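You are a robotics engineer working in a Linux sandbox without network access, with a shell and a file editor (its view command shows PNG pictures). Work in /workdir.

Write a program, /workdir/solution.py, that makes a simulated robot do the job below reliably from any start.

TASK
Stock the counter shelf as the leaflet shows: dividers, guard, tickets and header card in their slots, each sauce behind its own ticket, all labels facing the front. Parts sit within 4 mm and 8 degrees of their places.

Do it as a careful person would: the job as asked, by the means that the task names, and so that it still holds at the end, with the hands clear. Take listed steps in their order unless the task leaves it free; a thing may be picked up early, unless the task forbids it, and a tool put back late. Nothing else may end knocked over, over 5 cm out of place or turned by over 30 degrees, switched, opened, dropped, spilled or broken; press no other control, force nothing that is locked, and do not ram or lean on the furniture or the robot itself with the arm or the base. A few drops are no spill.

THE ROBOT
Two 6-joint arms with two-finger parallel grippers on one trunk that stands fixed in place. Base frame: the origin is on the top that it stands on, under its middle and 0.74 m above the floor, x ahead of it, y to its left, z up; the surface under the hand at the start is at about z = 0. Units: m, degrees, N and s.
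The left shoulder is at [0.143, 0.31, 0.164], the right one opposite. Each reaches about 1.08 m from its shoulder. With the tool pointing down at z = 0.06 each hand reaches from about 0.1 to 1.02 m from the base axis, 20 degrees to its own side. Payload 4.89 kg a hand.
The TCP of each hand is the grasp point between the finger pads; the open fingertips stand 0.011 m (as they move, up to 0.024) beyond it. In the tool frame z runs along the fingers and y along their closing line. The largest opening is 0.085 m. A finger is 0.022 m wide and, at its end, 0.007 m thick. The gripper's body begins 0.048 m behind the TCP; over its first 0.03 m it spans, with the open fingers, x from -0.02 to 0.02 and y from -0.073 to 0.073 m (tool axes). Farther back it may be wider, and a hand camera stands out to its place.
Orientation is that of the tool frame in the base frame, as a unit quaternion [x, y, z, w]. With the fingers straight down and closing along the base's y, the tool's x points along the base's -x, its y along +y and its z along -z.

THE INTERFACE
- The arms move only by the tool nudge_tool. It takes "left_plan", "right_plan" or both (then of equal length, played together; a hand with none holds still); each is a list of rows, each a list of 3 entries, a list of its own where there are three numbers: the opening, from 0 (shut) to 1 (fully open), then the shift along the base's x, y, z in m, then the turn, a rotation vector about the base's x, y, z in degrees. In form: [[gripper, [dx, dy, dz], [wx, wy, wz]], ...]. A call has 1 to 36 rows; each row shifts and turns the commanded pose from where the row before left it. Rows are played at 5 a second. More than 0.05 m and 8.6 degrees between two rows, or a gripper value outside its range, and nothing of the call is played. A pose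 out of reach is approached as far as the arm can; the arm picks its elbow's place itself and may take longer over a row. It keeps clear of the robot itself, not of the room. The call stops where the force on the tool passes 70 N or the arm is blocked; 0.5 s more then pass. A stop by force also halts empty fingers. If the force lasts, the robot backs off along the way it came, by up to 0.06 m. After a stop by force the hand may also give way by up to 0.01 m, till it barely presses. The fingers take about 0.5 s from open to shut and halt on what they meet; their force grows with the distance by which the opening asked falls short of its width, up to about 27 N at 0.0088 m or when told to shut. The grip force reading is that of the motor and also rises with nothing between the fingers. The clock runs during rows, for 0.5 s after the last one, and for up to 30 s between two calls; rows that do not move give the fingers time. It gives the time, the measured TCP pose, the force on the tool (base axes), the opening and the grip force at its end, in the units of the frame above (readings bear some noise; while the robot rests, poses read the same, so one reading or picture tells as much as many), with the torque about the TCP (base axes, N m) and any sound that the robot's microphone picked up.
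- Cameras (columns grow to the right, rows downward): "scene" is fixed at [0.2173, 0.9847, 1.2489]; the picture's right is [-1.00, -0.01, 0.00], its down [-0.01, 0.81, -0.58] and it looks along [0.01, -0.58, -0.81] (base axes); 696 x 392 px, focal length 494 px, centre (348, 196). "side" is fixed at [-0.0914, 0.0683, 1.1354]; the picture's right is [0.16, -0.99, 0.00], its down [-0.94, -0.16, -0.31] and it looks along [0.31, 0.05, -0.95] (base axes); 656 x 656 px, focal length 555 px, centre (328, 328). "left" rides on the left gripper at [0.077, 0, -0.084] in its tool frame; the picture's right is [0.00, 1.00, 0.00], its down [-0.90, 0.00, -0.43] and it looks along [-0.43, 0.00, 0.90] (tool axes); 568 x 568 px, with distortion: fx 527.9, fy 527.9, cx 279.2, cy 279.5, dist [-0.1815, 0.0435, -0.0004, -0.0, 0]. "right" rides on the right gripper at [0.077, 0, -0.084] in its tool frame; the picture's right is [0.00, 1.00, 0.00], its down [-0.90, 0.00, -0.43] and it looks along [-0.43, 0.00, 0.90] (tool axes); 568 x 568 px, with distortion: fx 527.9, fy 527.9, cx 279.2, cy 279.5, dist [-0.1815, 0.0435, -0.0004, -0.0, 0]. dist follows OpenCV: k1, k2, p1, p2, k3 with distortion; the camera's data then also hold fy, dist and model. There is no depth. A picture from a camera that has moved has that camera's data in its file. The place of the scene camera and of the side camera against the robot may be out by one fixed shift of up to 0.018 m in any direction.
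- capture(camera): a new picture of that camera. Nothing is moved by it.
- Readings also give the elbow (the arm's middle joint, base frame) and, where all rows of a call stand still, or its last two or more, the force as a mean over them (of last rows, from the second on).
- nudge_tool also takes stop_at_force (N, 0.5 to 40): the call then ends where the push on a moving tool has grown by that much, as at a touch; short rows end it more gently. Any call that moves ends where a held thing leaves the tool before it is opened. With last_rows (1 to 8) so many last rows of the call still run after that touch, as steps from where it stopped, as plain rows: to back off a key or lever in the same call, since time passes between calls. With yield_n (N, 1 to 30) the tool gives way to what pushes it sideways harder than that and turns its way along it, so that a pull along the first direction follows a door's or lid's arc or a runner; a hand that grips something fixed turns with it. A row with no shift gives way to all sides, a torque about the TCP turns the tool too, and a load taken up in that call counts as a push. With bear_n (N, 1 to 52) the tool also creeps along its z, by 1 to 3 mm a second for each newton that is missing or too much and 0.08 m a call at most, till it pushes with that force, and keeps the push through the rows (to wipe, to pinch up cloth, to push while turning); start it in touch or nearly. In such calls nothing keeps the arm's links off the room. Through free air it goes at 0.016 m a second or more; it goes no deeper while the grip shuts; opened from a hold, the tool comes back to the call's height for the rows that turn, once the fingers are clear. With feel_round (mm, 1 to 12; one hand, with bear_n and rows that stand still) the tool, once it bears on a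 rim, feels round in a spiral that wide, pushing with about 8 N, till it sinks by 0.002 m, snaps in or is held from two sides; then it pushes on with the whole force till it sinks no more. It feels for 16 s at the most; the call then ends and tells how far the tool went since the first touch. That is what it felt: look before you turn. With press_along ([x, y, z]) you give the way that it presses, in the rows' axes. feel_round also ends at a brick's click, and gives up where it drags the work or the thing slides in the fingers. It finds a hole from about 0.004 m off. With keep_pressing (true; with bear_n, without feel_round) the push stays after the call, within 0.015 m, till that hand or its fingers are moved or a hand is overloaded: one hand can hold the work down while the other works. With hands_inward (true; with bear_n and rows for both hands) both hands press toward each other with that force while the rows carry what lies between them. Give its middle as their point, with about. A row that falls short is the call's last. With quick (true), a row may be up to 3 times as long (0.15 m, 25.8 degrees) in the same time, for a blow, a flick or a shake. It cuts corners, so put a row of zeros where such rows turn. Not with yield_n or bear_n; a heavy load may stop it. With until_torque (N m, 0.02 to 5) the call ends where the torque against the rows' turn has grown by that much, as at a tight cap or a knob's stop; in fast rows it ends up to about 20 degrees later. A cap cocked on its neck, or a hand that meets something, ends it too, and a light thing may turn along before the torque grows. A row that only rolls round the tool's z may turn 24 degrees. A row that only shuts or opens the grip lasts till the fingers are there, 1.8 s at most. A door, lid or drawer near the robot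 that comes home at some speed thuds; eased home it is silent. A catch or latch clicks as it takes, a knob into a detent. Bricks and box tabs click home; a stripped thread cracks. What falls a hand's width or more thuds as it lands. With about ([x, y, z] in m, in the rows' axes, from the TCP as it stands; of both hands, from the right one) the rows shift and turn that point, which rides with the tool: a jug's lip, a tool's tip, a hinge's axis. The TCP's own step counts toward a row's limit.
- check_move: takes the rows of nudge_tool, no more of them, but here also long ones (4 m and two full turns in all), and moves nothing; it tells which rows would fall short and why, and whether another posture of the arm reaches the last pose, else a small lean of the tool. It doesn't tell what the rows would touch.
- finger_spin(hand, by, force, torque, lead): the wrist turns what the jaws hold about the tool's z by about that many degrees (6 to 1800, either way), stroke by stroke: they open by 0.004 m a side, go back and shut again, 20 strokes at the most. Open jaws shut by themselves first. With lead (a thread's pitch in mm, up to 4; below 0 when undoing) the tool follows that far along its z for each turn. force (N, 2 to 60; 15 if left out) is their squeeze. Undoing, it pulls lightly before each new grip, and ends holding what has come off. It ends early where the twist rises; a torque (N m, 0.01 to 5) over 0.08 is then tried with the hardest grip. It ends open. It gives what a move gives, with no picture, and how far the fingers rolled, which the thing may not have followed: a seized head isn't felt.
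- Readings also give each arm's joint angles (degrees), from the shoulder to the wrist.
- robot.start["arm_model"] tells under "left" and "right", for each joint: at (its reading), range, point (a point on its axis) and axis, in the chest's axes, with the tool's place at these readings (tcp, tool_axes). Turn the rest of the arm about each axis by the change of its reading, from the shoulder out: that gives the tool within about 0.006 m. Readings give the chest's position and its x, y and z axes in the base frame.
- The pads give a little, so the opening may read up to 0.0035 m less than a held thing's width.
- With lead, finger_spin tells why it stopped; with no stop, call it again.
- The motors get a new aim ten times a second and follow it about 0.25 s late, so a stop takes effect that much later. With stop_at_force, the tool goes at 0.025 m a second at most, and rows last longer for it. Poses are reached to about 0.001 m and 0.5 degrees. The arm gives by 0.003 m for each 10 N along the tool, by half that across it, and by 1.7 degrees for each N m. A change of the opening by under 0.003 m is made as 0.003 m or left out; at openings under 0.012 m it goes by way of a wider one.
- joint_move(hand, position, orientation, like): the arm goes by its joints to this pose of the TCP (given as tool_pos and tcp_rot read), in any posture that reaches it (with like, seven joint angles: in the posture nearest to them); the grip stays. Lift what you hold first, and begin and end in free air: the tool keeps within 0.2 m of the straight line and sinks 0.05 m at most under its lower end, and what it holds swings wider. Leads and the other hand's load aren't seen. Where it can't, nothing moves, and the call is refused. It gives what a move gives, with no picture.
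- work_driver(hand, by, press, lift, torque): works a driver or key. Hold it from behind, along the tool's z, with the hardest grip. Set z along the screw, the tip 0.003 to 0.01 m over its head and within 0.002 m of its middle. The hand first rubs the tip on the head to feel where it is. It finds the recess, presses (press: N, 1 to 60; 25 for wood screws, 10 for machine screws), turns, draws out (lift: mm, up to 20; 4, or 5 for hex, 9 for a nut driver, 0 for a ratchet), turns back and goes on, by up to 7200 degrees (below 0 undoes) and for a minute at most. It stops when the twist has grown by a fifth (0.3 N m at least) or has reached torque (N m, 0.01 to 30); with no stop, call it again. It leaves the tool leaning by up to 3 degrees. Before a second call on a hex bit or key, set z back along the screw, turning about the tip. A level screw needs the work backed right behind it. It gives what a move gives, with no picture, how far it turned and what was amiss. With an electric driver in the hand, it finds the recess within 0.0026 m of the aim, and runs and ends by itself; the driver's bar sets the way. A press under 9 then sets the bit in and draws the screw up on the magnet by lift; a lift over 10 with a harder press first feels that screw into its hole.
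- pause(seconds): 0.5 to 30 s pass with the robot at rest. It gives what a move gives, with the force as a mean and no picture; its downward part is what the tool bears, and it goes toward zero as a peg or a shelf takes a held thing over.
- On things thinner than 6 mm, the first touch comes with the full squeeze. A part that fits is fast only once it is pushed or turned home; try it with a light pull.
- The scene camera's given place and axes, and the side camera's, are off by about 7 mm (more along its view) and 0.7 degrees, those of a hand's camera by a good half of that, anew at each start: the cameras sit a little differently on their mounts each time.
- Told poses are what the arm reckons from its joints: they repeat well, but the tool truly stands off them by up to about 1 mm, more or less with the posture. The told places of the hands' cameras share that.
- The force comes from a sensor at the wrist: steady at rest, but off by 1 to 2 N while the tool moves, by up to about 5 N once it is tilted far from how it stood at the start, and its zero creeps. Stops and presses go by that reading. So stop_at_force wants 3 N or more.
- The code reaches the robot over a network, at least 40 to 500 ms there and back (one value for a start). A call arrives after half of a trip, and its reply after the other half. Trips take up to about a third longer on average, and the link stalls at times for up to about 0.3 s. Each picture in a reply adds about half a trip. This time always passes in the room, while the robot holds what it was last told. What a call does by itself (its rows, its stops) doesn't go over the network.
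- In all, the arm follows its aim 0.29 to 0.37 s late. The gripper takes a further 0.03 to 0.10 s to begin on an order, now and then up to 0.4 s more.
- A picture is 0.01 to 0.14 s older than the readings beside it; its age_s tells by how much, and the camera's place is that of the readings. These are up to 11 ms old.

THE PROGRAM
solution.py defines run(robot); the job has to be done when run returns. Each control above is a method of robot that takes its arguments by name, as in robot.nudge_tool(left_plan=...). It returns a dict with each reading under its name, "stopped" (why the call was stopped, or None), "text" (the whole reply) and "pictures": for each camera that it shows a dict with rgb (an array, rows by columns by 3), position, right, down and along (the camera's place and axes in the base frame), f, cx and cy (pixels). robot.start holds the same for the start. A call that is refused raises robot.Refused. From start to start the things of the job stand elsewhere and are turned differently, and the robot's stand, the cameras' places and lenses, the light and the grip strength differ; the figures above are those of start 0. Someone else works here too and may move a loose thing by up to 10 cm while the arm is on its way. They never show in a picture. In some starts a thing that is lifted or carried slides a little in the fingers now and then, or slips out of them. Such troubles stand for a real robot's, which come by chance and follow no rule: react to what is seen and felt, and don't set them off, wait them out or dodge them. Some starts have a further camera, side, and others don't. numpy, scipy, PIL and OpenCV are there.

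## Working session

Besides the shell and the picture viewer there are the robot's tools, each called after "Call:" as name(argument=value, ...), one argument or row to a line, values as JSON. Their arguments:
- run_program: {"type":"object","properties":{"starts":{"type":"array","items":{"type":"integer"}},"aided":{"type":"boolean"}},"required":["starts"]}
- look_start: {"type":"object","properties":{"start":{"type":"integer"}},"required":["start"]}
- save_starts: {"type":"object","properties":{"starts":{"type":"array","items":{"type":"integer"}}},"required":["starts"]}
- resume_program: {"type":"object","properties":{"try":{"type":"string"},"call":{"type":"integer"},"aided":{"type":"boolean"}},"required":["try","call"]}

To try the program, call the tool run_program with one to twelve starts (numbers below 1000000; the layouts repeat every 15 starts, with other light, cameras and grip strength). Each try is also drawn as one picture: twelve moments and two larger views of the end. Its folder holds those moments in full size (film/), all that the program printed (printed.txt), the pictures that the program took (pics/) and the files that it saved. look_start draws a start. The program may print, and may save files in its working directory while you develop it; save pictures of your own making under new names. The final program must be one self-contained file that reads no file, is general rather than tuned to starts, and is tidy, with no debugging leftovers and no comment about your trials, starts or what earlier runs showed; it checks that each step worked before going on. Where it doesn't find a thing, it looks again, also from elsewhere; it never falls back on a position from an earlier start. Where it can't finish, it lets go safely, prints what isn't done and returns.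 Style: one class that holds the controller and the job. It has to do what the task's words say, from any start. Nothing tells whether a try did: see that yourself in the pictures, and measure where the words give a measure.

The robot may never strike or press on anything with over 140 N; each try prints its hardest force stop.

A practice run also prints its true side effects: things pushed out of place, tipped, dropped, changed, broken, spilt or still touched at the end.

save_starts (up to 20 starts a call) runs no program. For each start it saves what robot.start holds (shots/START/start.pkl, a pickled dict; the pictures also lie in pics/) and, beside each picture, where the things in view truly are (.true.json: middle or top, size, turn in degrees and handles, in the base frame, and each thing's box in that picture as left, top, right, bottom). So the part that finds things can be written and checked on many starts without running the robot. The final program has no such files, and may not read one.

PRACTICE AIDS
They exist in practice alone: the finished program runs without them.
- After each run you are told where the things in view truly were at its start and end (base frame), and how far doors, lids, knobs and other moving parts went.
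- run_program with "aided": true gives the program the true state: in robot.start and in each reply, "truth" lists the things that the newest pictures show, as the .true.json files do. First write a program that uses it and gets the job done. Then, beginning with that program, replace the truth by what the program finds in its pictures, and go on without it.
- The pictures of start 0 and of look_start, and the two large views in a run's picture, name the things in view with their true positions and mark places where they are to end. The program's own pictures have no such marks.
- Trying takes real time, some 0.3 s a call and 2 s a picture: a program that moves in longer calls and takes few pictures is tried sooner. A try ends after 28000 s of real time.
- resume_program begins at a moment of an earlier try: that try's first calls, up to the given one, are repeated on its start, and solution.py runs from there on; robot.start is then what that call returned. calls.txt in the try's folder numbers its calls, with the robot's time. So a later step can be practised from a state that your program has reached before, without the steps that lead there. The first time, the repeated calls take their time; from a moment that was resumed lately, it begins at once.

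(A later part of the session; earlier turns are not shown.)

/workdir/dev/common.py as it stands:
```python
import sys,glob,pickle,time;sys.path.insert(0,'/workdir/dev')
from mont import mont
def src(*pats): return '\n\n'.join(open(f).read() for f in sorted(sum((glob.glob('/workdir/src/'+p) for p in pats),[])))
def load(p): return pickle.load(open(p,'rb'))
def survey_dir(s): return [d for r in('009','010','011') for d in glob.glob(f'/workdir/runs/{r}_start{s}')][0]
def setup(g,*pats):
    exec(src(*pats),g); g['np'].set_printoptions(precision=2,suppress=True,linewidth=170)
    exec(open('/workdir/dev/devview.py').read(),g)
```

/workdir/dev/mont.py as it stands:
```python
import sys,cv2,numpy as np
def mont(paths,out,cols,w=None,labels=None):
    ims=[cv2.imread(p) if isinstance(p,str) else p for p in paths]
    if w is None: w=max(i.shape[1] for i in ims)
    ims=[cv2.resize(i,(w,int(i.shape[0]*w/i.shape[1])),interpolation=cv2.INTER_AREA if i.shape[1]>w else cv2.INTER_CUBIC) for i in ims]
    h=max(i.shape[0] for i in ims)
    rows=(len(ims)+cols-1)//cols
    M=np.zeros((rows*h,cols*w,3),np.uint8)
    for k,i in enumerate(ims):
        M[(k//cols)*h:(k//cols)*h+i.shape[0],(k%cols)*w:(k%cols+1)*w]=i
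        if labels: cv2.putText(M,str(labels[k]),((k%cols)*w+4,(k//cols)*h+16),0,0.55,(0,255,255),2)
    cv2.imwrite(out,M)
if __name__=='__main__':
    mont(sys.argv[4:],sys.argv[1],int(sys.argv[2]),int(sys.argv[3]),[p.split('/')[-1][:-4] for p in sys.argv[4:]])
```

```bash
cd /workdir; cat src/40_vision* src/45_labels*; cat dev/hooks.py dev/offline.py dev/show.py dev/lg.py dev/build.py
```

```text
# ---------------------------------------------------------------- finding things in pictures

PLAN_STEP = 2.5
PLAN_X = np.arange(-100, 750, PLAN_STEP)
PLAN_Y = np.arange(-850, 850, PLAN_STEP)
PROFILE_STEP = 0.5
# The share of a glossy top that keeps its colour under the lamps.
GLARE = {'oyster': 0.6}


def eye_of(view):
    return view.camera @ twist(view.mount)


def to_pixels(view, local):
    """Pixels of points in the camera's frame; points that it can't see land far outside."""
    flat = local[..., :2] / np.maximum(local[..., 2:], 1.0)
    square = np.minimum(dot(flat, flat), 1.3)[..., None]
    pixels = flat * (1 + view.lens[0] * square + view.lens[1] * square ** 2) * view.focal + view.centre
    return np.clip(np.where(local[..., 2:] > 1, pixels, -1e4), -1e4, 1e4)


def project(view, points):
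    return to_pixels(view, apply(invert(eye_of(view)), points))


def pick(image, pixels, mode=cv2.INTER_LINEAR):
    """The image's values at pixels (..., 2); zero outside."""
    flat = pixels.reshape(-1, 2).astype(np.float32)
    padded = np.pad(flat, ((0, -len(flat) % 512 + 512), (0, 0))).reshape(-1, 512, 2)
    values = cv2.remap(image, padded, None, mode).reshape(-1, *image.shape[2:])
    return values[:len(flat)].reshape(pixels.shape[:-1] + image.shape[2:])


def open_pixels(view, spheres):
    """Mask of the pixels that the robot, given as spheres in the base frame, leaves open."""
    mask = np.zeros(view.rgb.shape[:2], np.uint8)
    mask[3:-3, 3:-3] = 1
    local = apply(invert(eye_of(view)), spheres[:, :3])
    rim = np.stack([np.cos(np.arange(14) * np.pi / 7), np.sin(np.arange(14) * np.pi / 7)], -1)
    for centre, radius in zip(local, spheres[:, 3]):
        if centre[2] > 1.2 * radius + 10:
            across = unit(np.cross(centre, [0.0, 1.0, 0.0]))
            outline = centre + radius * rim @ np.array([across, unit(np.cross(centre, across))])
            cv2.fillConvexPoly(mask, to_pixels(view, outline).astype(np.int32), 0)
    return mask


def covering(view, things):
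    """Mask of the pixels that things cover."""
    mask = np.zeros(view.rgb.shape[:2], np.uint8)
    for thing in things:
        for low, high in boxes_of(thing.kind):
            pixels = project(view, apply(thing.pose, list(product(*zip(low, high)))))
            if np.abs(pixels).max() < 5000:
                cv2.fillConvexPoly(mask, cv2.convexHull(pixels.astype(np.int32)), 1)
    return mask


def without(views, things):
    """The views with these things blanked out."""
    return [SimpleNamespace(**{**vars(view), 'open': view.open & (1 - covering(view, things))}) for view in views]


def in_sight(view, points, others, grow=-0.2):
    """Which points of the base frame the view shows, with other things in the way."""
    shown = pick(view.open, project(view, points), cv2.INTER_NEAREST) > 0
    eye = eye_of(view)[:3, 3]
    for other in others:
        back = invert(other.pose)
        shown[shown] = ~hides(other.kind, apply(back, points[shown]), apply(back, eye), grow)
    return shown


def edge_evidence(view, thing, others, reach, pivot):
    """Edge strength across each visible edge sample of a thing, and how the samples move in
    the picture with a twist of the thing about its pivot and with one of the camera."""
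    seen = invert(eye_of(view)) @ thing.pose
    points, ways = edge_samples(thing.kind, invert(seen)[:3, 3])
    shown = in_sight(view, apply(thing.pose, points), [o for o in others if o is not thing])
    points, ways = points[shown], ways[shown] @ seen[:3, :3].T
    local = apply(seen, points)
    pixels = to_pixels(view, local)
    slopes = np.stack([(to_pixels(view, local + 0.01 * axis) - pixels) / 0.01 for axis in np.eye(3)], -1)
    along = unit(np.einsum('nij,nj->ni', slopes, ways))
    across = along[:, ::-1] * [-1, 1]
    pull = np.einsum('ni,nij->nj', across, slopes)
    own = pull @ seen[:3, :3]
    offsets = np.arange(-reach - 2, reach + 2.01, PROFILE_STEP)
    track = pixels[:, None] + offsets[:, None] * across[:, None]
    colour = sum(pick(view.smooth, track + s * along[:, None]) for s in (-1.2, 0, 1.2)) / 3
    change = np.linalg.norm(colour[:, 2:] - colour[:, :-2], axis=2) * pick(view.open, track[:, 1:-1], cv2.INTER_NEAREST)
    level = cv2.blur(colour.mean(2)[:, 1:-1], (21, 1)) + 25 if len(points) else change
    return SimpleNamespace(
        view=view, thing=thing, offsets=offsets[1:-1], change=change, strength=change / (change + 0.09 * level),
        by_thing=np.c_[own, np.radians(np.cross(points - pivot, own))],
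        by_mount=-np.c_[pull, np.radians(np.cross(local, pull))])


def vote(evidence, spread):
    """The twist, of about this spread, that lays most edge samples on edges."""
    moves = np.concatenate([e.by_thing for e in evidence])
    strength = np.concatenate([e.strength for e in evidence]).astype(np.float32)
    if len(moves) < 5:
        return np.zeros(6)
    few = np.arange(0, len(moves), len(moves) // 700 + 1)
    moves, strength = moves[few], strength[few]
    random = np.random.default_rng(0)
    trials = random.normal(size=(2500, 6))
    for blur, scatter in ((3.0, 0.25), (2.0, 0.12), (1.2, 0.05), (0.8, 0.02), (0.6, 0.0)):
        ridge = cv2.GaussianBlur(strength, (0, 1), blur / PROFILE_STEP) - 0.7 * cv2.GaussianBlur(strength, (0, 1), 12)
        index = np.rint(((trials * spread) @ moves.T - evidence[0].offsets[0]) / PROFILE_STEP).astype(int)
        inside = (index >= 0) & (index < strength.shape[1])
        score = (ridge[np.arange(len(moves)), index * inside] * inside).mean(1) - 0.001 * dot(trials, trials)
        best = trials[np.argsort(-score)[:60]]
        trials = np.r_[best, np.repeat(best, 15, 0) + scatter * random.normal(size=(900, 6))]
    return best[0] * spread


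def nearest_edges(evidence, expected, width):
    """Offset and weight of the likeliest edge for each sample."""
    change = evidence.change
    left, middle, right = change[:, :-2], change[:, 1:-1], change[:, 2:]
    peak = (middle >= left) & (middle > right)
    offsets = evidence.offsets[1:-1] + PROFILE_STEP * peak * (right - left) / np.maximum(4 * middle - 2 * (left + right), 1e-6)
    strength = evidence.strength[:, 1:-1] * peak
    best = (strength * np.exp(-0.5 * ((offsets - expected[:, None]) / width) ** 2)).argmax(1)
    rows = np.arange(len(best))
    return offsets[rows, best], np.clip(2.5 * strength[rows, best] - 0.4, 0, 1)


def fit(views, things, others, spread, reach=0, pivot=(0, 0, 0), calibrate=False):
    """Move things until their edges lie on those of the views. Each may twist by about spread
    round its pivot, and is first sought within reach pixels; calibrate frees the cameras' mounts.
    Gives, for each thing, the number of edge samples in sight and the share of them that match."""
    spread, pivot = np.maximum(np.array(spread, float), 1e-4), np.array(pivot, float)
    mounts = list({id(v.mount): v.mount for v in views}.values()) if calibrate else []
    starts = [thing.pose @ shift(*pivot) for thing in things]
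    sigma = np.concatenate([spread] * len(things) + [[3, 3, 3, 0.4, 0.4, 0.4]] * len(mounts))
    for width in ([0] if reach else []) + [2.0, 1.3, 1.0] + [1.0] * 2 * calibrate:
        blocks, result = [], []
        for k, thing in enumerate(things):
            evidence = [edge_evidence(v, thing, others, reach if width == 0 else 5, pivot) for v in views]
            guess = vote(evidence, spread) if width == 0 and not calibrate else np.zeros(6)
            count = matched = 0
            for e in evidence:
                if width == 0 and calibrate:
                    guess = vote([e], np.hypot(spread, [3, 3, 3, 0.2, 0.2, 0.4]))
                offsets, weight = nearest_edges(e, e.by_thing @ guess, width or 1.5)
                rows = np.zeros((len(offsets), len(sigma)))
                rows[:, 6 * k:6 * k + 6] = e.by_thing
                for m, mount in enumerate(mounts, len(things)):
                    rows[:, 6 * m:6 * m + 6] = e.by_mount * (e.view.mount is mount)
                blocks.append((rows, offsets, weight, offsets - e.by_thing @ guess))
                count, matched = count + len(offsets), matched + (weight * (np.abs(offsets) < 1.2)).sum()
            result.append((count, matched / max(count, 1)))
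        rows, offsets, weight, error = (np.concatenate(part) for part in zip(*blocks))
        state = np.concatenate([untwist(invert(s) @ t.pose @ shift(*pivot)) for s, t in zip(starts, things)] + mounts)
        for _ in range(8):
            trust = 0.5 * weight / (1 + (error / (0.5 * (width or 3))) ** 2) ** 2
            step = np.linalg.solve(rows.T @ (rows * trust[:, None]) + np.diag(sigma ** -2),
                                   rows.T @ (trust * offsets) - state / sigma ** 2)
            error = offsets - rows @ step
        for k, thing in enumerate(things):
            thing.pose = thing.pose @ shift(*pivot) @ twist(step[6 * k:6 * k + 6]) @ shift(*-pivot)
        for m, mount in enumerate(mounts, len(things)):
            mount += step[6 * m:6 * m + 6]
    return result


def finger_offset(view):
    """How far to the side of the tool's middle the fingers stand, when they are nearly shut."""
    y, z = np.meshgrid(np.arange(-15, 15.01, 0.1), np.arange(-6, 21))
    strip = np.log(pick(view.smooth, project(view, apply(view.tool, np.stack([11 + 0 * y, y, z], -1)))).mean(2) + 10)
    slopes = np.tanh(np.diff(strip, axis=1) / 0.04) * np.exp(-0.5 * (y[:, 1:] / 6) ** 2)
    return 0.05 * np.argmin(sum(np.convolve(row, row) for row in slopes)) - 14.95


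def plan_layer(views, height):
    """Mean colour and edge direction (as a doubled angle) that the views give for a level plane."""
    x, y = np.meshgrid(PLAN_X, PLAN_Y, indexing='ij')
    points = np.stack([x, y, np.full_like(x, height)], -1)
    total = np.zeros(x.shape + (6,), np.float32)
    for view in views:
        pixels = project(view, points).astype(np.float32)
        away = eye_of(view)[:3, 3] - points
        shown = cv2.erode(cv2.remap(view.open, pixels, None, cv2.INTER_NEAREST), np.ones((5, 5), np.uint8))
        weight = shown * (away[..., 2] ** 2 / dot(away, away)) ** 2
        colour = np.log(cv2.remap(view.smooth, pixels, None, cv2.INTER_LINEAR) / view.white + 0.05)
        dx, dy = cv2.Sobel(colour, -1, 0, 1) / 8, cv2.Sobel(colour, -1, 1, 0) / 8
        scale = dot(dx, dx) + dot(dy, dy) + 0.012
        total += np.dstack([colour, (dot(dy, dy) - dot(dx, dx)) / scale, -2 * dot(dx, dy) / scale,
                            np.ones_like(x)]) * weight[..., None]
    return total[..., :3] / (total[..., 5:] + 1e-6), total[..., 3:5] / (total[..., 5:] + 0.1)


def level_edges(parts):
    """The nearly level edges that show from above, of (kind, pose) parts, grouped by height."""
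    eye = np.array([0, 0, 3000.0])
    samples = []
    for kind, pose in parts:
        points, ways = edge_samples(kind, apply(invert(pose), eye))
        points, ways = apply(pose, points), ways @ pose[:3, :3].T
        samples.append(np.c_[points, np.arctan2(ways[:, 1], ways[:, 0])][np.abs(ways[:, 2]) < 0.55])
    samples = np.concatenate(samples)
    level = np.rint(samples[:, 2] / 14)
    return [samples[level == k] for k in np.unique(level) if (level == k).sum() > 0.03 * len(samples)]


def plan_scores(views, parts, yaws):
    """For each yaw, how well the level edges of the parts fit at each point of the plan."""
    groups = level_edges(parts)
    every = sum(map(len, groups)) // 220 + 1
    pad = 130
    scores = np.zeros((len(yaws), len(PLAN_X), len(PLAN_Y)), np.float32)
    for group in groups:
        field = cv2.GaussianBlur(plan_layer(views, np.median(group[:, 2]))[1], (0, 0), 0.7)
        field = np.pad(np.moveaxis(field, 2, 0), ((0, 0), (pad, pad), (pad, pad)))
        for score, yaw in zip(scores, yaws):
            cells = np.rint(apply(turn(z=yaw), group[::every, :3]) / PLAN_STEP).astype(int) + pad
            for (i, j, _), angle in zip(cells, 2 * (group[::every, 3] + np.radians(yaw))):
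                for channel, weight in zip(field, (np.cos(angle), np.sin(angle))):
                    cv2.scaleAdd(channel[i:i + len(PLAN_X), j:j + len(PLAN_Y)], float(weight), score, score)
    return scores / sum(len(group[::every]) for group in groups)


def plan_peaks(scores, yaws, count, apart):
    """The best few (score, pose) of a plan, at least so far apart."""
    best, peaks = scores.max(0), []
    for _ in range(count):
        i, j = np.unravel_index(best.argmax(), best.shape)
        peaks.append((float(best[i, j]), stand(PLAN_X[i], PLAN_Y[j], yaws[scores[:, i, j].argmax()])))
        cv2.circle(best, (int(j), int(i)), int(apart / PLAN_STEP), -1.0, -1)
    return peaks


def sauce_likeness(kind, colour):
    """How well colours (logarithms, against white) suit the top of a sauce, from 0 to 1."""
    red, blue, light = colour[..., 0] - colour[..., 1], colour[..., 2] - colour[..., 1], colour.mean(-1)
    limits = {'peanut': [(light + 0.65) / 0.25, (0.2 - np.abs(red)) / 0.08],
              'sesame': [(-red - 0.1) / 0.15],
              'hot pot': [(red - 0.2) / 0.15, (red + 1.3 * blue) / 0.2, (light + 1.9) / 0.3],
              'oyster': [(-1.0 - light) / 0.3, (red + 0.15) / 0.1]}[kind]
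    return np.clip(np.min(limits, axis=0), 0, 1)


def jar_peaks(views, kind, count, middle, radius):
    """The likeliest (score, pose) for an upright jar of a kind within a radius of a point and at its level."""
    height = 101 if kind == 'oyster' else size_of(kind)[2]
    colour, field = plan_layer(views, middle[2] + height)
    x, y = np.mgrid[-14:15, -14:15] * PLAN_STEP
    ring = np.exp(-0.5 * ((np.hypot(x, y) - 25.5) / 2.5) ** 2)
    disc = 1.0 * (np.hypot(x, y) < 21)
    angle = 2 * np.arctan2(y, x) + np.pi
    edge = sum(cv2.filter2D(field[..., k], -1, ring * wave(angle) / ring.sum()) for k, wave in enumerate((np.cos, np.sin)))
    inside = cv2.filter2D(sauce_likeness(kind, colour), -1, disc / disc.sum())
    near = np.hypot(PLAN_X[:, None] - middle[0], PLAN_Y - middle[1]) < radius
    peaks = plan_peaks((edge * np.minimum(inside / GLARE.get(kind, 1), 1) ** 2 * near)[None], [0.0], count, 45)
    return [(score, shift(z=middle[2]) @ pose) for score, pose in peaks]
# ---------------------------------------------------------------- reading labels, tickets and the leaflet

TURNS = np.arange(0, 360, 2.0)


def ring_blur(sigma):
    weights = np.exp(-0.5 * (wrap(TURNS[:, None] - TURNS) / sigma) ** 2)
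    return (weights / weights.sum(0)).astype(np.float32)


def height_blur(heights, sigma):
    weights = np.exp(-0.5 * ((heights[:, None] - heights) / sigma) ** 2)
    return (weights / weights.sum(1, keepdims=True)).astype(np.float32)


def tones(colours, floor):
    """Lightness, red against blue and green against both, as logarithms, of colours (3, ...)."""
    return np.tensordot(np.float32([[0.3, 0.59, 0.11], [1, 0, -1], [-0.5, 1, -0.5]]), np.log(colours + floor), 1)


@lru_cache(maxsize=None)
def label_sketch(kind):
    """Heights on a label, and its tones by turn of the jar, tone, height and angle."""
    heights = np.arange(LABELS[kind][0][2] + 2, LABELS[kind][0][3] - 1.5, 1.5)
    sketch = np.zeros((len(heights), len(TURNS), 3), np.float32)
    for begin, end, foot, top, colour in LABELS[kind]:
        sketch[np.ix_((heights > foot) & (heights < top), (TURNS - begin) % 360 <= end - begin)] = colour
    sketch = 0.85 * tones(height_blur(heights, 1.5) @ np.moveaxis(sketch, 2, 0) @ ring_blur(2.5), 16)
    return heights, np.array([np.roll(sketch, k, 2) for k in range(len(TURNS))])


def label_scores(view, jar, others):
    """How much speaks, in a view, for each further turn of a jar about its axis. Shade and colour cast are allowed for."""
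    heights, sketches = label_sketch(jar.kind)
    out = np.c_[np.sin(np.radians(TURNS)), -np.cos(np.radians(TURNS)), 0 * TURNS]
    points = apply(jar.pose, size_of(jar.kind)[0] / 2 * out + heights[:, None, None] * UP)
    way = apply(invert(jar.pose), eye_of(view)[:3, 3]) - apply(invert(jar.pose), points)
    weight = np.clip(4 * (dot(unit(way), out) - 0.12), 0, 1) * np.clip(3 * dot(unit(way[..., :2]), out[:, :2]) - 0.6, 0, 1)
    weight[weight > 0] *= in_sight(view, points[weight > 0], [o for o in others if o is not jar], 1.0)
    weight = (weight * np.minimum(350 / np.linalg.norm(way, axis=-1), 1.3) ** 2).astype(np.float32)
    if not weight.any():
        return np.zeros(len(TURNS))
    seen = np.moveaxis(pick(view.smooth, project(view, points)), 2, 0)
    seen = (seen * weight) @ ring_blur(2.5) / (weight @ ring_blur(2.5) + 1e-6)
    shown = weight.any(0)
    misfit = tones(seen, 0.13 * np.average(seen[1], weights=weight) + 0.1)[..., shown] - sketches[..., shown]
    weight, down, across = weight[:, shown], height_blur(heights, 8), ring_blur(15)[np.ix_(shown, shown)]
    shade = down @ (misfit[:, 0] * weight) @ across / (down @ weight @ across + 1e-6)
    cast = 0.5 * (misfit[:, 1:] * weight).sum((2, 3), keepdims=True) / weight.sum()
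    error = (misfit[:, 0] - shade) ** 2 + 0.2 * ((misfit[:, 1:] - cast) ** 2).sum(1)
    return -0.0225 * (weight * np.log1p(error / 0.0225)).sum((1, 2))


def best_turn(scores):
    """The turn that most speaks for, and its lead over any turn well apart from it."""
    best = scores.argmax()
    left, middle, right = scores[np.arange(best - 1, best + 2) % len(scores)]
    angle = TURNS[best] + (right - left) / max(2 * middle - left - right, 1e-6)
    return wrap(angle), middle - scores[np.abs(wrap(TURNS - angle)) > 25].max()


def colour_at(views, thing, points, others):
    """The middling colour (logarithms, against white) at points of a thing, or None where few of them show."""
    points = apply(thing.pose, points)
    seen = [pick(view.smooth, project(view, points[in_sight(view, points, [o for o in others if o is not thing])])) / view.white
            for view in views]
    seen = np.concatenate([np.zeros((0, 3))] + seen)
    return np.log(np.median(seen, 0) + 0.04) if len(seen) > len(points) / 6 else None


def ticket_sauce(view, ticket, others):
    """The sauce that a ticket is for, or None where its colours don't tell."""
    ground, *colours = [colour_at([view], ticket, [(x, -0.8, z) for x, z in product(*patch)], others) for patch in TICKET_PATCHES]
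    shown = [k for k, colour in enumerate(colours) if colour is not None]
    if ground is None or len(shown) < 2:
        return None
    misfits = sorted((sum(np.sum((colours[k] - ground - known[k]) ** 2) for k in shown), sauce)
                     for sauce, known in TICKET_COLOURS.items())
    return misfits[0][1] if misfits[0][0] < 0.6 * misfits[1][0] else None


def lane_order(colours):
    """The sauces whose tops have these colours, or None where another order would suit nearly as well."""
    orders = sorted((sum(map(sauce_likeness, order, colours)), order) for order in permutations(SAUCES))
    return orders[-1][1] if orders[-1][0] > orders[-2][0] + 0.8 else None
import pickle,traceback,time
np.set_printoptions(precision=2,suppress=True,linewidth=170)
LOG=open('log.txt','w')
def log(*a): print(*a,file=LOG,flush=True)
def xyw(T): return np.r_[T[:3,3],yaw_of(T)].round(1)
_pic=Stocker.picture;NP=[0];TR=[[]]
class Spy:
    def __init__(s,r): s.r=r;s.n=0
    def __getattr__(s,k):
        f=getattr(s.r,k)
        if k not in('capture','nudge_tool','check_move','pause','joint_move'): return f
        def g(**a):
            s.n+=1;o=f(**a)
            if k=='capture': TR[0]=o.get('truth') or []
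            if k=='check_move' and 'short' in o['text']: log('  check',o['text'][:300])
            return o
        return g
def picture(self,hand):
    v=_pic(self,hand);v.n=NP[0];NP[0]+=1
    d={k:x for k,x in vars(v).items() if k!='smooth'};d.update(hand=hand,truth=TR[0],reply={k:x for k,x in self.reply.items() if k not in('pictures','arm_model')},things=[(t.kind,t.pose) for t in self.things],load=self.load[hand] and (self.load[hand][0].kind,self.load[hand][1]))
    d['open']=np.packbits(d['open']);d['rgb']=cv2.imencode('.png',d['rgb'])[1]
    pickle.dump(d,open(f'v{v.n}.pkl','wb'));log('pic',v.n,hand,'t',self.reply['t'],'call',self.robot.n);return v
Stocker.picture=picture
_play=Stocker.play
def play(self,hand,poses,rest=2,**o):
    try: return _play(self,hand,poses,rest,**o)
    finally:
        m,w=step_between(poses[-1],self.tool(hand))
        log(f' play {hand[0]} n{len(poses)} t{self.reply["t"]:.0f}',poses[-1][:3,3].round(1),'err',m.round(1),w.round(2),'F',self.force(hand).round(1),'T',self.reply[hand+'_torque'],f'op {self.opening(hand):.1f}',o or '',(self.reply['stopped'] or '').replace('the force on the tool changed by as much as was asked','touch').split('; the commanded')[0],[l for l in self.reply['text'].split('\n') if 'sound' in l or 'short' in l or 'feel' in l or 'felt' in l] or '')
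Stocker.play=play
def true_of(t):
    c=apply(t.pose,[0,0,size_of(t.kind)[2]/2]);L=[x for x in TR[0] if t.kind in x['name'] and ('ticket' in x['name'])==(t.kind=='ticket')]
    if not L: return ''
    x=min(L,key=lambda x:np.linalg.norm(1000*np.array(x['centre'])-c));return f"vs true {(c-1000*np.array(x['centre'])).round(1)} yaw {wrap(yaw_of(t.pose)-x['yaw']):.1f} tilt {x['tilt']}/{tilt_of(t.pose):.1f}"+(' '+x['name'] if t.kind=='ticket' else '')
def brief(x):
    if isinstance(x,SimpleNamespace) and hasattr(x,'kind'): return x.name
    if isinstance(x,SimpleNamespace) and hasattr(x,'hand'): return f'{x.thing.name} {x.hand} tilt {180-tilt_of(x.grasp):.0f} at {x.grasp[:3,3].round()}'
    if isinstance(x,SimpleNamespace): return f'v{getattr(x,"n","")}'
    if isinstance(x,(list,tuple)): return '['+','.join(map(brief,x))+']'
    if isinstance(x,np.ndarray) and x.shape==(4,4): return str(xyw(x))
    if isinstance(x,(float,np.floating)): return f'{x:.2f}'
    return str(x)
def spy(name,before=False,after=None,args=slice(None)):
    f=getattr(Stocker,name)
    def g(self,*a,**k):
        if before: log('>',name,*map(brief,a),'t',self.reply['t'],'call',self.robot.n)
        try: r=f(self,*a,**k)
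        except RuntimeError as e: log('!!',name,e);raise
        if after is not None: log('<',name,*map(brief,a[args]),'=',brief(r),after(self,*a))
        return r
    setattr(Stocker,name,g)
def state(t): return f'{xyw(t.pose)} '+(true_of(t) if t.kind not in FIXTURES else '')
def everything(kinds): return lambda S,*a:''.join(f'\n    {t.name} {state(t)}' for t in S.things if t.kind in kinds and not t.done)
spy('measure',False,lambda S,v,t:state(t))
for n in 'deliver recover slide_rack withdraw put_back read_leaflet'.split(): spy(n,True)
spy('survey',True,everything(list(FIXTURES)+list(JARS)))
spy('calibrate',True,lambda S,h:f'{S.mount[h]} shelf {xyw(S.shelf.pose)}')
spy('read_leaflet',False,lambda S:list(S.places))
spy('review_rack',True,everything(['rack']+list(PLATES)));spy('inspect',True);spy('review_tray',True,everything(['tray']+list(JARS)))
spy('refit',False,lambda S,v,t,*a:state(t),slice(0,2))
spy('read_label',False,lambda S,t,v,*a:state(t),slice(0,2))
spy("sight",False,lambda S,h,least:f'{state(S.load[h][0])} grasp {untwist(S.load[h][1]@DOWN).round(1)}')
spy('push_home',False,lambda S,h,g,*a:f'height {S.height(h,g):.1f}',slice(0,0))
for n in('seat_plate','seat_guard','seat_ticket','seat_jar'): spy(n,True,lambda S,h,g:f'{untwist(invert(g)@S.load[h][0].pose).round(1)}',slice(0,0))
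spy('check_place',False,lambda S,t,v:f'done {t.done} {min((untwist(invert(S.shelf.pose@g)@t.pose).round(1) for g in S.places[t.name]),key=np.linalg.norm)} {true_of(t)}',slice(0,1))
spy('face',False,lambda *a:'',slice(0,4))
_fo=finger_offset
def finger_offset(v):
    r=_fo(v);log('  finger',round(r,2));return r
_ts=ticket_sauce
def ticket_sauce(v,t,o):
    r=_ts(v,t,o);log('  reads',r);return r
def run(robot):
    try: Stocker(Spy(robot)).work()
    except Exception: traceback.print_exc(file=LOG);LOG.flush();print(traceback.format_exc()[-600:])
import sys;sys.path.insert(0,'/workdir/dev')
from common import *
setup(globals(),'[0-4]*.py','[6-8]*.py')
_P=places_for(SAUCES);DIVIDER_PLACES=_P['divider'];GUARD_PLACE=_P['guard'][0];HEADER_PLACE=_P['header'][0];TICKET_PLACES=[_P[k+' ticket'][0] for k in SAUCES];JAR_PLACES=[_P[k] for k in SAUCES]
def world(s):
    w=load(f'/workdir/dev/w{s}.pkl');S=Stocker(SimpleNamespace(start=dict(w['last'])));F=w['fix']
    if s==10: F['leaflet']=stand(550,-480,-90)@LEAFLET_LEAN
    S.things=[new_thing(k,p) for k,p in F.items()];S.fixture={t.kind:t for t in S.things};H=F['shelf'];job=[]
    pl=DIVIDER_PLACES+[GUARD_PLACE,HEADER_PLACE]+TICKET_PLACES
    for (k,x,y,a,_),p in zip(HOLDERS,pl):
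        t=new_thing(k,F['rack']@stand(x,y,a,8));t.place=H@p;job.append(t)
    J=[]
    for t in w['truth']:
        for k in SAUCES:
            if k in t['name'] and 'small' in t['name']: J.append(new_thing(k,stand(*1000*np.array(t['centre'][:2]),t['yaw'],4)))
    cells=[apply(F['tray'],[x,y,4]) for x in(-78,0,78) for y in(-78,0,78)];free=[c for c in cells if min(np.linalg.norm(c-j.pose[:3,3]) for j in J)>30]
    oy=[j for j in J if j.kind=='oyster'][0];c=min(free,key=lambda c:apply(invert(F['tray']),c)[1]);J.append(new_thing('oyster',stand(c[0],c[1],77*s,4)))
    for n,k in list(enumerate(SAUCES))[::-1]:
        for j,p in zip([j for j in J if j.kind==k],JAR_PLACES[n]): j.place=H@p;job.append(j)
    S.things+=job
    return S,job
def put(S,h,q):
    T=skeleton(h,q)[3];S.reply[h+'_joint angles']=np.insert(q,2,0);S.reply[h+'_tool_pos']=T[:3,3]/1000;S.reply[h+'_tcp_rot']=Rotation.from_matrix(T[:3,:3]).as_quat()
def from_view(run,n):
    v=view_at(run,n);S=Stocker(SimpleNamespace(start=dict(v.reply)));S.things=v.things;S.fixture={t.kind:t for t in v.things if t.kind in FIXTURES};return S,v
# show.py run cols width [-r] n n n   (-r: raw)
import sys;sys.path.insert(0,'/workdir/dev')
from common import *
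setup(globals(),'[0-4]*.py')
a=sys.argv[1:];raw='-r' in a;a=[x for x in a if x!='-r'];V=[view_at(a[0],n) for n in a[3:]]
mont([overlay(v,[] if raw else v.things,max(1,int(a[2])/568),not raw) for v in V],'/tmp/m.png',int(a[1]),int(a[2]),a[3:])
# lg.py run start regex_from nlines [exclude regex]
import sys,glob,re
a=sys.argv[1:];L=open(glob.glob(f'/workdir/runs/{a[0]}_start{a[1]}/log.txt')[0]).read().split('\n')
pat,_,k=a[2].partition('#');i=[i for i,l in enumerate(L) if re.search(pat,l)][int(k or 0)];n=0
for l in L[i:]:
    if len(a)>4 and re.search(a[4],l): continue
    l=re.sub(r'np\.float\d+\(([^)]*)\)',r'\1',l).replace("'stop_at_force'",'sf').replace('stopped in ','').replace(' hand','').replace('approached as far as the arm can','').replace('vs true','~').replace(' price ticket','').replace(' = None','')
    l=re.sub(r' T \[[^]]*\]','',l) if 'play' in l else l
    l=re.sub(r'(?<![\d.])-0\.(?!\d)','0',l);l=re.sub(r'(\d)\.(?!\d)',r'\1',l)
    print(re.sub(r' +',' ',l).replace('[ ','[').replace(' ]',']')[:230]);n+=1
    if n>=int(a[3]): break
import sys,glob
parts=[open(f).read() for f in sorted(glob.glob('/workdir/src/*.py'))]
out=parts[0]
for p in parts[1:]: out+=('\n' if p.startswith('    ') else '\n\n')+p
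for f in sys.argv[1:]: out+='\n\n'+open(f).read()
open('/workdir/solution.py','w').write(out)
compile(out,'solution.py','exec')
```

```bash
cd /workdir; python3 dev/lg.py 025 37 'slipped' 30 'refit'; echo ----; grep -n "deliver header" runs/025_start37/log.txt; python3 dev/lg.py 025 37 '> deliver header' 30 'refit'; cat runs/025_start37/printed.txt
```

```text
!! deliver the header has slipped out of the fingers
> recover header t 433.1 call 205
> withdraw t 433.1 call 205
 play r n1 t435 [420.8 -368.3 259.5] err [0.1 0.2 -0.2] [0 0 0.1] F [-0.6 -0.7 -0.3] op 12.0 
 play r n13 t439 [420.8 -368.3 319.5] err [0.1 0.3 0] [0 0 0.1] F [-0.4 -0.2 -0.2] op 12.0 {sf: 12} 
 play r n26 t445 [-99 -290 687.8] err [0.1 0.1 -0.3] [0.32 0.03 -0.18] F [-0.6 -0.7 -0.3] op 12.0 
> review_rack t 445.3 call 209
 play r n1 t448 [-99 -290 687.8] err [0.2 0.1 -0.4] [0.32 0.03 -0.18] F [-0.6 -0.3 0] op 85.2 
 play r n33 t456 [365.8 -392.8 245] err [-0.3 0 -0.1] [-0.08 0.09 0.12] F [-0.2 -0.5 0.3] op 85.2 
< face right [347.18 -464.63 34] 330 [-104.50] = True 
pic 43 right t 455.5 call 213
 play r n20 t461 [282.6 -428.1 245] err [0.1 0.5 -0.5] [0.02 -0.25 0.29] F [-0.6 -0.2 0.4] op 85.2 
< face right [347.18 -464.63 34] 330 [-14.50] = True 
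pic 44 right t 460.9 call 216
 play r n23 t467 [328.6 -536.5 245] err [0.4 0.3 -0.4] [-0.06 0.09 -0.04] F [-0.8 0 0] op 85.2 
< face right [347.18 -464.63 34] 330 [75.50] = True 
pic 45 right t 467.1 call 219
 play r n52 t480 [419 -483.2 245] err [0.7 0.1 -0.2] [0.12 -0.07 0.13] F [-0.6 -0.5 -0.2] op 85.2 
< face right [347.18 -464.63 34] 330 [165.50] = True 
pic 46 right t 479.7 call 223
< measure [v43,v44,v45,v46] guard = 0.87 [323.5 -559.4 8.1 -14.2] ~ [0.4 -0.4 -0.4] yaw -0.2 tilt 0/0.0
< measure [v43,v44,v45,v46] header = 0.16 [333 -516.5 8.3 -14.4] ~ [-80.3 -125.7 -11.3] yaw -120.4 tilt 0/2.0
< measure [v43,v44,v45,v46] peanut ticket = 0.79 [217.8 -423.9 8 -104.3] ~ [-1 -0.9 0] yaw -0.3 tilt 0/0.6 peanut butter
< measure [v43,v44,v45,v46] sesame ticket = 0.91 [278.3 -439.1 8.3 -104.1] ~ [-0.7 -1.1 0.3] yaw -0.1 tilt 0/0.0 sesame paste
< measure [v43,v44,v45,v46] hot pot ticket = 0.88 [237.7 -348.4 8.2 -104.2] ~ [-0.4 -1.3 0.2] yaw -0.2 tilt 0/0.3 hot pot dip
< measure [v43,v44,v45,v46] oyster ticket = 0.89 [297.5 -363.5 8.5 -104.2] ~ [-0.5 -0.5 0.5] yaw -0.2 tilt 0/0.0 oyster sauce
< review_rack = False 
 rack [322.6 -559.2 0 -14.6] 
 guard [323.5 -559.4 8.1 -14.2] ~ [0.4 -0.4 -0.4] yaw -0.2 tilt 0/0.0
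 header [334 -514.8 8.1 -14.5] ~ [-79 -122.9 -11.4] yaw -120.5 tilt 0/0.1
----
260:> deliver header right tilt 0 at [-0.  0. 67.] t 355.8 call 173
313:> deliver header right tilt 0 at [ 0. -0. 67.] t 405.2 call 194
> deliver header right tilt 0 at [0 0 67] t 355.8 call 173
 play r n19 t361 [334.6 -512.9 135.6] err [-0.1 0.4 0.7] [0.11 -0.23 0.08] F [-1 -0.3 -0.3] op 14.0 
pic 37 right t 361.1 call 176
< measure [v37] header = 0.64 [334.4 -515.2 8.3 -14.3] ~ [0.2 -0.8 -0.2] yaw 0.7 tilt 0/1.0
!! deliver the header is not where it was
> recover header t 361.1 call 176
> withdraw t 361.1 call 176
 play r n8 t364 [334.6 -512.9 171.6] err [-0.2 0.3 0.5] [0.11 -0.23 0.08] F [-0.7 -0.6 -0.4] op 14.0 {sf: 12} 
 play r n30 t371 [-99 -290 687.8] err [0.5 0.4 1.1] [0.15 0.18 -0.02] F [-0.8 -0.2 0.1] op 14.0 
> review_rack t 371.2 call 179
 play r n1 t373 [-99 -290 687.8] err [0.5 0.4 1.1] [0.15 0.18 -0.02] F [-0.7 -0.5 0.4] op 85.2 
 play r n33 t381 [366.8 -389.7 245] err [0.2 1.1 0.7] [-0.43 -0.04 0.02] F [-0.3 0.1 0.5] op 85.2 
< face right [347.84 -461.44 34] 330 [-104.81] = True 
pic 38 right t 381.3 call 183
 play r n19 t387 [283.5 -424.6 245] err [0.2 0.5 0.1] [0 -0.36 0.27] F [0.2 -0.4 0.3] op 85.2 
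< face right [347.84 -461.44 34] 330 [-14.81] = True 
pic 39 right t 386.6 call 186
 play r n23 t393 [328.9 -533.2 245] err [1 0.6 0.6] [0.13 0.24 0.11] F [-0.9 -0.3 0.1] op 85.2 
< face right [347.84 -461.44 34] 330 [75.19] = True 
pic 40 right t 392.6 call 189
 play r n52 t405 [419.6 -480.4 245] err [0.8 0.9 0.5] [0.05 0.28 -0.02] F [-0.7 -1.1 0.2] op 85.2 
< face right [347.84 -461.44 34] 330 [165.19] = True 
pic 41 right t 405.2 call 193
< measure [v38,v39,v40,v41] guard = 0.88 [323.3 -559.5 8.1 -14.3] ~ [0.3 -0.5 -0.4] yaw -0.3 tilt 0/0.1
< measure [v38,v39,v40,v41] header = 0.82 [333.8 -515.8 8.1 -14.3] ~ [-0.3 -1 -0.4] yaw 0.7 tilt 0/0.2
< measure [v38,v39,v40,v41] peanut ticket = 0.81 [218 -424.3 8 -104.3] ~ [-0.9 -1.3 0] yaw 0.7 tilt 0/0.1 peanut butter
< measure [v38,v39,v40,v41] sesame ticket = 0.87 [278 -439.3 8.1 -104] ~ [-1 -1.3 0.1] yaw 1.0 tilt 0/0.0 sesame paste
< measure [v38,v39,v40,v41] hot pot ticket = 0.84 [237.6 -348.4 8.1 -104.3] ~ [-0.5 -1.4 0.1] yaw 0.7 tilt 0/0.1 hot pot dip
< measure [v38,v39,v40,v41] oyster ticket = 0.87 [297.5 -363.8 8.2 -104.1] ~ [-0.5 -0.8 0.2] yaw 0.9 tilt 0/0.0 oyster sauce
< review_rack = True 
Trouble: the header is not where it was.
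Trouble: the header has slipped out of the fingers.
Trouble: cannot find the header.
Not done: header, guard, peanut ticket, peanut, sesame ticket, sesame, hot pot ticket, hot pot, oyster ticket, oyster.
```

```bash
cd /workdir; python3 dev/lg.py 025 41 'slipped' 70 'refit|play|read_label|face'; ls runs/025_start41/*.pkl | wc -l; cat dev/devview.py dev/common.py
```

```text
!! deliver the sesame has slipped out of the fingers
> recover sesame t 1097.1 call 520
> withdraw t 1097.1 call 520
> review_tray t 1110.4 call 525
pic 90 left t 1119.6 call 529
pic 91 left t 1124.5 call 532
pic 92 left t 1131.1 call 535
pic 93 left t 1136.2 call 538
< review_tray 
 tray [333.2 339.3 0 5.3] 
 peanut [251.9 334.5 4 -118.5] ~ [-0.1 -0.5 0] yaw 1.5 tilt 0/0.0
 peanut [323.3 420.2 4 -165.8] ~ [1.3 0.2 0] yaw -0.8 tilt 0/0.0
 sesame [330.4 341.8 4 -104.5] ~ [1.4 -0.2 0] yaw 0.5 tilt 0/0.0
 sesame [231.1 430.3 4 -37.7] ~ [0.1 1.3 0] yaw -1.7 tilt 0/0.0
> deliver sesame left tilt 0 at [0 0 82] t 1136.2 call 539
pic 94 left t 1145.2 call 543
< measure [v94] sesame = 0.65 [329.1 342.3 4 -104.5] ~ [0.1 0.3 0] yaw 0.5 tilt 0/0.0
pic 95 left t 1182.5 call 555
pic 96 right t 1182.5 call 556
< sight left 0.57 = True [367.1 59.7 116.3 -92.6] ~ [-0.1 0.8 1.3] yaw -1.6 tilt 0/0.3 grasp [0.5 0.2 91.8 0.1 0.1 -87.9]
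> seat_jar left [367.3 59.5 50.4 -90.1] t 1182.5 call 556
< push_home = True height 1.0
< seat_jar = True [0.4 -0.6 1 -0.3 0 0]
pic 97 right t 1201.5 call 566
pic 98 left t 1201.5 call 567
< check_place sesame = True done True [-0.8 -0.2 0 0 0 4.3] ~ [0 2.3 0.4] yaw 2.3 tilt 0/0.0
> deliver peanut left tilt 0 at [0 0 82] t 1209.7 call 570
pic 99 left t 1227.4 call 574
< measure [v99] peanut = 0.65 [251.7 335.1 4 -118.5] ~ [-0.3 0.1 0] yaw 1.5 tilt 0/0.0
pic 100 left t 1259.3 call 584
pic 101 right t 1259.3 call 585
< sight left 0.57 = True [367.1 136.5 124.9 -91.7] ~ [-0.1 1.4 0.9] yaw -0.7 tilt 0/0.3 grasp [0.9 1.3 81 -0.1 0 -87.1]
> seat_jar left [367.4 135.5 50.4 -90.1] t 1259.3 call 585
< push_home = True height 0.6
< seat_jar = True [-0.1 -0.7 0.6 -0.2 -0.2 0.5]
pic 102 right t 1278.7 call 595
pic 103 left t 1278.7 call 596
< check_place peanut = True done True [-0.7 -0.6 0 0 0 0.4] ~ [-0.2 2.2 0.4] yaw -1.6 tilt 0/0.0
> deliver peanut left tilt 0 at [0 0 82] t 1288.6 call 600
pic 104 left t 1297.2 call 603
< measure [v104] peanut = 0.66 [323.2 419.1 4.1 -165.8] ~ [1.2 -0.9 0.1] yaw -0.8 tilt 0/0.0
pic 105 left t 1323.3 call 613
pic 106 right t 1323.3 call 614
< sight left 0.57 = True [307.7 135.9 123.7 -86.6] ~ [-0.1 1 0.7] yaw 0.4 tilt 0/0.3 grasp [1.3 0.7 83.4 -0.1 0.2 85.9]
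> seat_jar left [309.4 135.6 50.4 -90.1] t 1323.3 call 614
< push_home = True height 1.0
< seat_jar = True [0.2 0.6 1 0 0.2 -0.2]
pic 107 right t 1342.7 call 624
pic 108 left t 1342.7 call 625
< check_place peanut = True done True [-0.1 0.4 0 0 0 -0.1] ~ [0.8 1.7 0.4] yaw 0.8 tilt 0/0.0
> recover sesame t 1350.2 call 627
> withdraw t 1350.2 call 627
> review_tray t 1363.1 call 629
pic 109 left t 1372.1 call 633
pic 110 left t 1376.9 call 636
pic 111 left t 1383.2 call 639
pic 112 left t 1388.2 call 642
< review_tray 
 tray [333.4 339 0 5.3] 
 sesame [230.7 430.1 4 -37] ~ [-0.3 1.1 0] yaw -1.0 tilt 0/0.0
> recover sesame t 1388.2 call 642
> withdraw t 1388.2 call 642
> review_tray t 1409.0 call 645
pic 113 left t 1416.1 call 648
pic 114 left t 1421.0 call 651
pic 115 left t 1427.2 call 654
pic 116 left t 1432.2 call 657
< review_tray 
 tray [333.5 339.2 0 5.3] 
 sesame [230.7 430.5 4 -37.2] ~ [-0.3 1.5 0] yaw -1.2 tilt 0/0.0
133
def tool_of(L,h):
    T=np.eye(4);T[:3,:3]=Rotation.from_quat(L[h+'_tcp_rot']).as_matrix();T[:3,3]=1000*np.array(L[h+'_tool_pos']);return T
def old_view(f,hand,mounts):
    d=load(f);p=d['pic'];L=d['last'];cam=np.eye(4);cam[:3]=np.c_[p['right'],p['down'],p['along'],1000*np.array(p['position'])]
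    v=SimpleNamespace(rgb=p['rgb'],camera=cam,mount=mounts[hand],lens=p['dist'],focal=p['f'],centre=np.array([p['cx'],p['cy']]),hand=hand,truth=d['truth'],last=L)
    v.smooth=cv2.GaussianBlur(v.rgb.astype(np.float32),(0,0),0.7);S=[]
    for h in HANDS:
        for a,b,r in arm_capsules(h,np.delete(L[h+'_joint angles'],2))[:(5 if h==hand else 8)]: S+=[np.r_[c,.85*r] for c in np.linspace(a,b,int(np.linalg.norm(b-a)/25)+1)]
        H=hand_spheres(round(1000*L[h+'_opening']));H=H[H[:,0]<40] if h==hand else H
        S+=list(np.c_[apply(tool_of(L,h),H[:,:3]),H[:,3]+2.5])
    v.open=open_pixels(v,np.array(S));v.white=np.percentile(v.smooth[v.open>0].mean(1),85)
    return v
def overlay(v,things,sc=1.5,mask=True):
    im=(255*(v.rgb[...,::-1]/255.)**.75).astype(np.uint8)
    if mask: im[v.open==0,1]=np.minimum(im[v.open==0,1].astype(int)+50,255)
    im=cv2.resize(im,None,fx=sc,fy=sc,interpolation=cv2.INTER_CUBIC)
    for t in things:
        P,W=edge_samples(t.kind,apply(invert(t.pose),eye_of(v)[:3,3]));P=apply(t.pose,P)
        for q in project(v,P[in_sight(v,P,[o for o in things if o is not t])]): cv2.circle(im,tuple(np.rint(((q+.5)*sc-.5)*8).astype(int)),6,(0,0,255) if t.kind not in('hot pot','header') else (255,255,0),-1,cv2.LINE_AA,3)
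    return im[::-1,::-1].copy()
def xyw(T): return np.r_[T[:3,3],yaw_of(T)].round(1)
def view_at(run,n,mounts=None):
    d=load(sorted(glob.glob(f"/workdir/runs/{run}*/v{n}.pkl"),key=len)[0]);v=SimpleNamespace(**d);v.rgb=cv2.imdecode(d['rgb'],1);v.open=np.unpackbits(d['open'])[:568*568].reshape(568,568)
    v.smooth=cv2.GaussianBlur(v.rgb.astype(np.float32),(0,0),0.7);v.things=[new_thing(k,p) for k,p in d['things']];v.tool=tool_of(v.reply,v.hand)
    if mounts is not None: v.mount=mounts[v.hand]
    return v
import sys,glob,pickle,time;sys.path.insert(0,'/workdir/dev')
from mont import mont
def src(*pats): return '\n\n'.join(open(f).read() for f in sorted(sum((glob.glob('/workdir/src/'+p) for p in pats),[])))
def load(p): return pickle.load(open(p,'rb'))
def survey_dir(s): return [d for r in('009','010','011') for d in glob.glob(f'/workdir/runs/{r}_start{s}')][0]
def setup(g,*pats):
    exec(src(*pats),g); g['np'].set_printoptions(precision=2,suppress=True,linewidth=170)
    exec(open('/workdir/dev/devview.py').read(),g)
```

```bash
cd /workdir; python3 dev/lg.py 025 37 '> deliver header#1' 14 'refit'; python3 dev/show.py 025_start37 2 600 -r 43 44 45 46; ls runs/025_start37/ | grep -v pkl; ls runs/025_start37/film; sed -n 190,210p runs/025_start37/calls.txt | cut -c1-300
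```

```text
> deliver header right tilt 0 at [0 0 67] t 405.2 call 194
 play r n1 t412 [419.6 -480.4 245] err [0.8 0.9 0.5] [0.05 0.28 -0.02] F [-0.5 -1 0] op 14.0 
 play r n12 t416 [333.7 -516.1 135.5] err [1.3 1 0.9] [-0.03 0.37 -0.03] F [-0.7 -0.4 0.9] op 14.0 
 play r n1 t417 [333.7 -516.1 135.5] err [1.2 1 0.9] [-0.03 0.37 -0.03] F [-0.8 -0.8 0.8] op 14.0 
pic 42 right t 417.2 call 199
< measure [v42] header = 0.93 [333.8 -515.6 8.1 -14.3] ~ [-0.2 -0.6 -0.4] yaw 0.7 tilt 0/0.1
 play r n5 t420 [333.8 -515.7 115.5] err [0.9 0.8 1.2] [0.1 0.34 -0.02] F [-1 0.2 0.4] op 14.0 {sf: 8} 
 play r n8 t422 [333.8 -515.7 75.5] err [0.7 1 0.7] [0.1 0.34 -0.02] F [-0.6 -0.8 0.5] op 14.0 {sf: 6} 
 play r n1 t424 [333.8 -515.7 75.5] err [0.7 0.9 0.7] [0.1 0.34 -0.02] F [-0.8 -0.9 0.8] op 2.8 
 play r n5 t426 [333.8 -515.7 95.5] err [0.6 1.2 0.4] [0.1 0.34 -0.02] F [-0.8 0.1 -0.1] op 2.8 {sf: 15} 
 play r n56 t433 [409.3 -130.5 259.3] err [11.5 -237.8 0.2] [0.09 0.01 -148.19] F [-0.7 -0.5 0] op 0.0 row 30 (right): the held thing left the tool 
!! deliver the header has slipped out of the fingers
> recover header t 433.1 call 205
> withdraw t 433.1 call 205
calls.txt
film
film.png
log.txt
pics
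printed.txt
solution.py
00_0s.png
01_27s.png
02_47s.png
03_87s.png
04_113s.png
05_147s.png
06_180s.png
07_232s.png
08_298s.png
09_373s.png
10_445s.png
11_528s.png
190 392.8 s check_move
191 400.8 s nudge_tool
192 405.2 s nudge_tool
193 405.2 s capture
194 409.8 s check_move
195 412.2 s nudge_tool
196 412.3 s check_move
197 415.9 s nudge_tool
198 417.2 s nudge_tool
199 417.3 s capture
200 419.6 s nudge_tool
201 422.3 s nudge_tool
202 424.3 s nudge_tool
203 426.4 s nudge_tool
204 426.6 s check_move
205 433.1 s nudge_tool
206 435.1 s nudge_tool
207 438.8 s nudge_tool
208 438.9 s check_move
209 445.3 s nudge_tool
210 447.6 s nudge_tool
```

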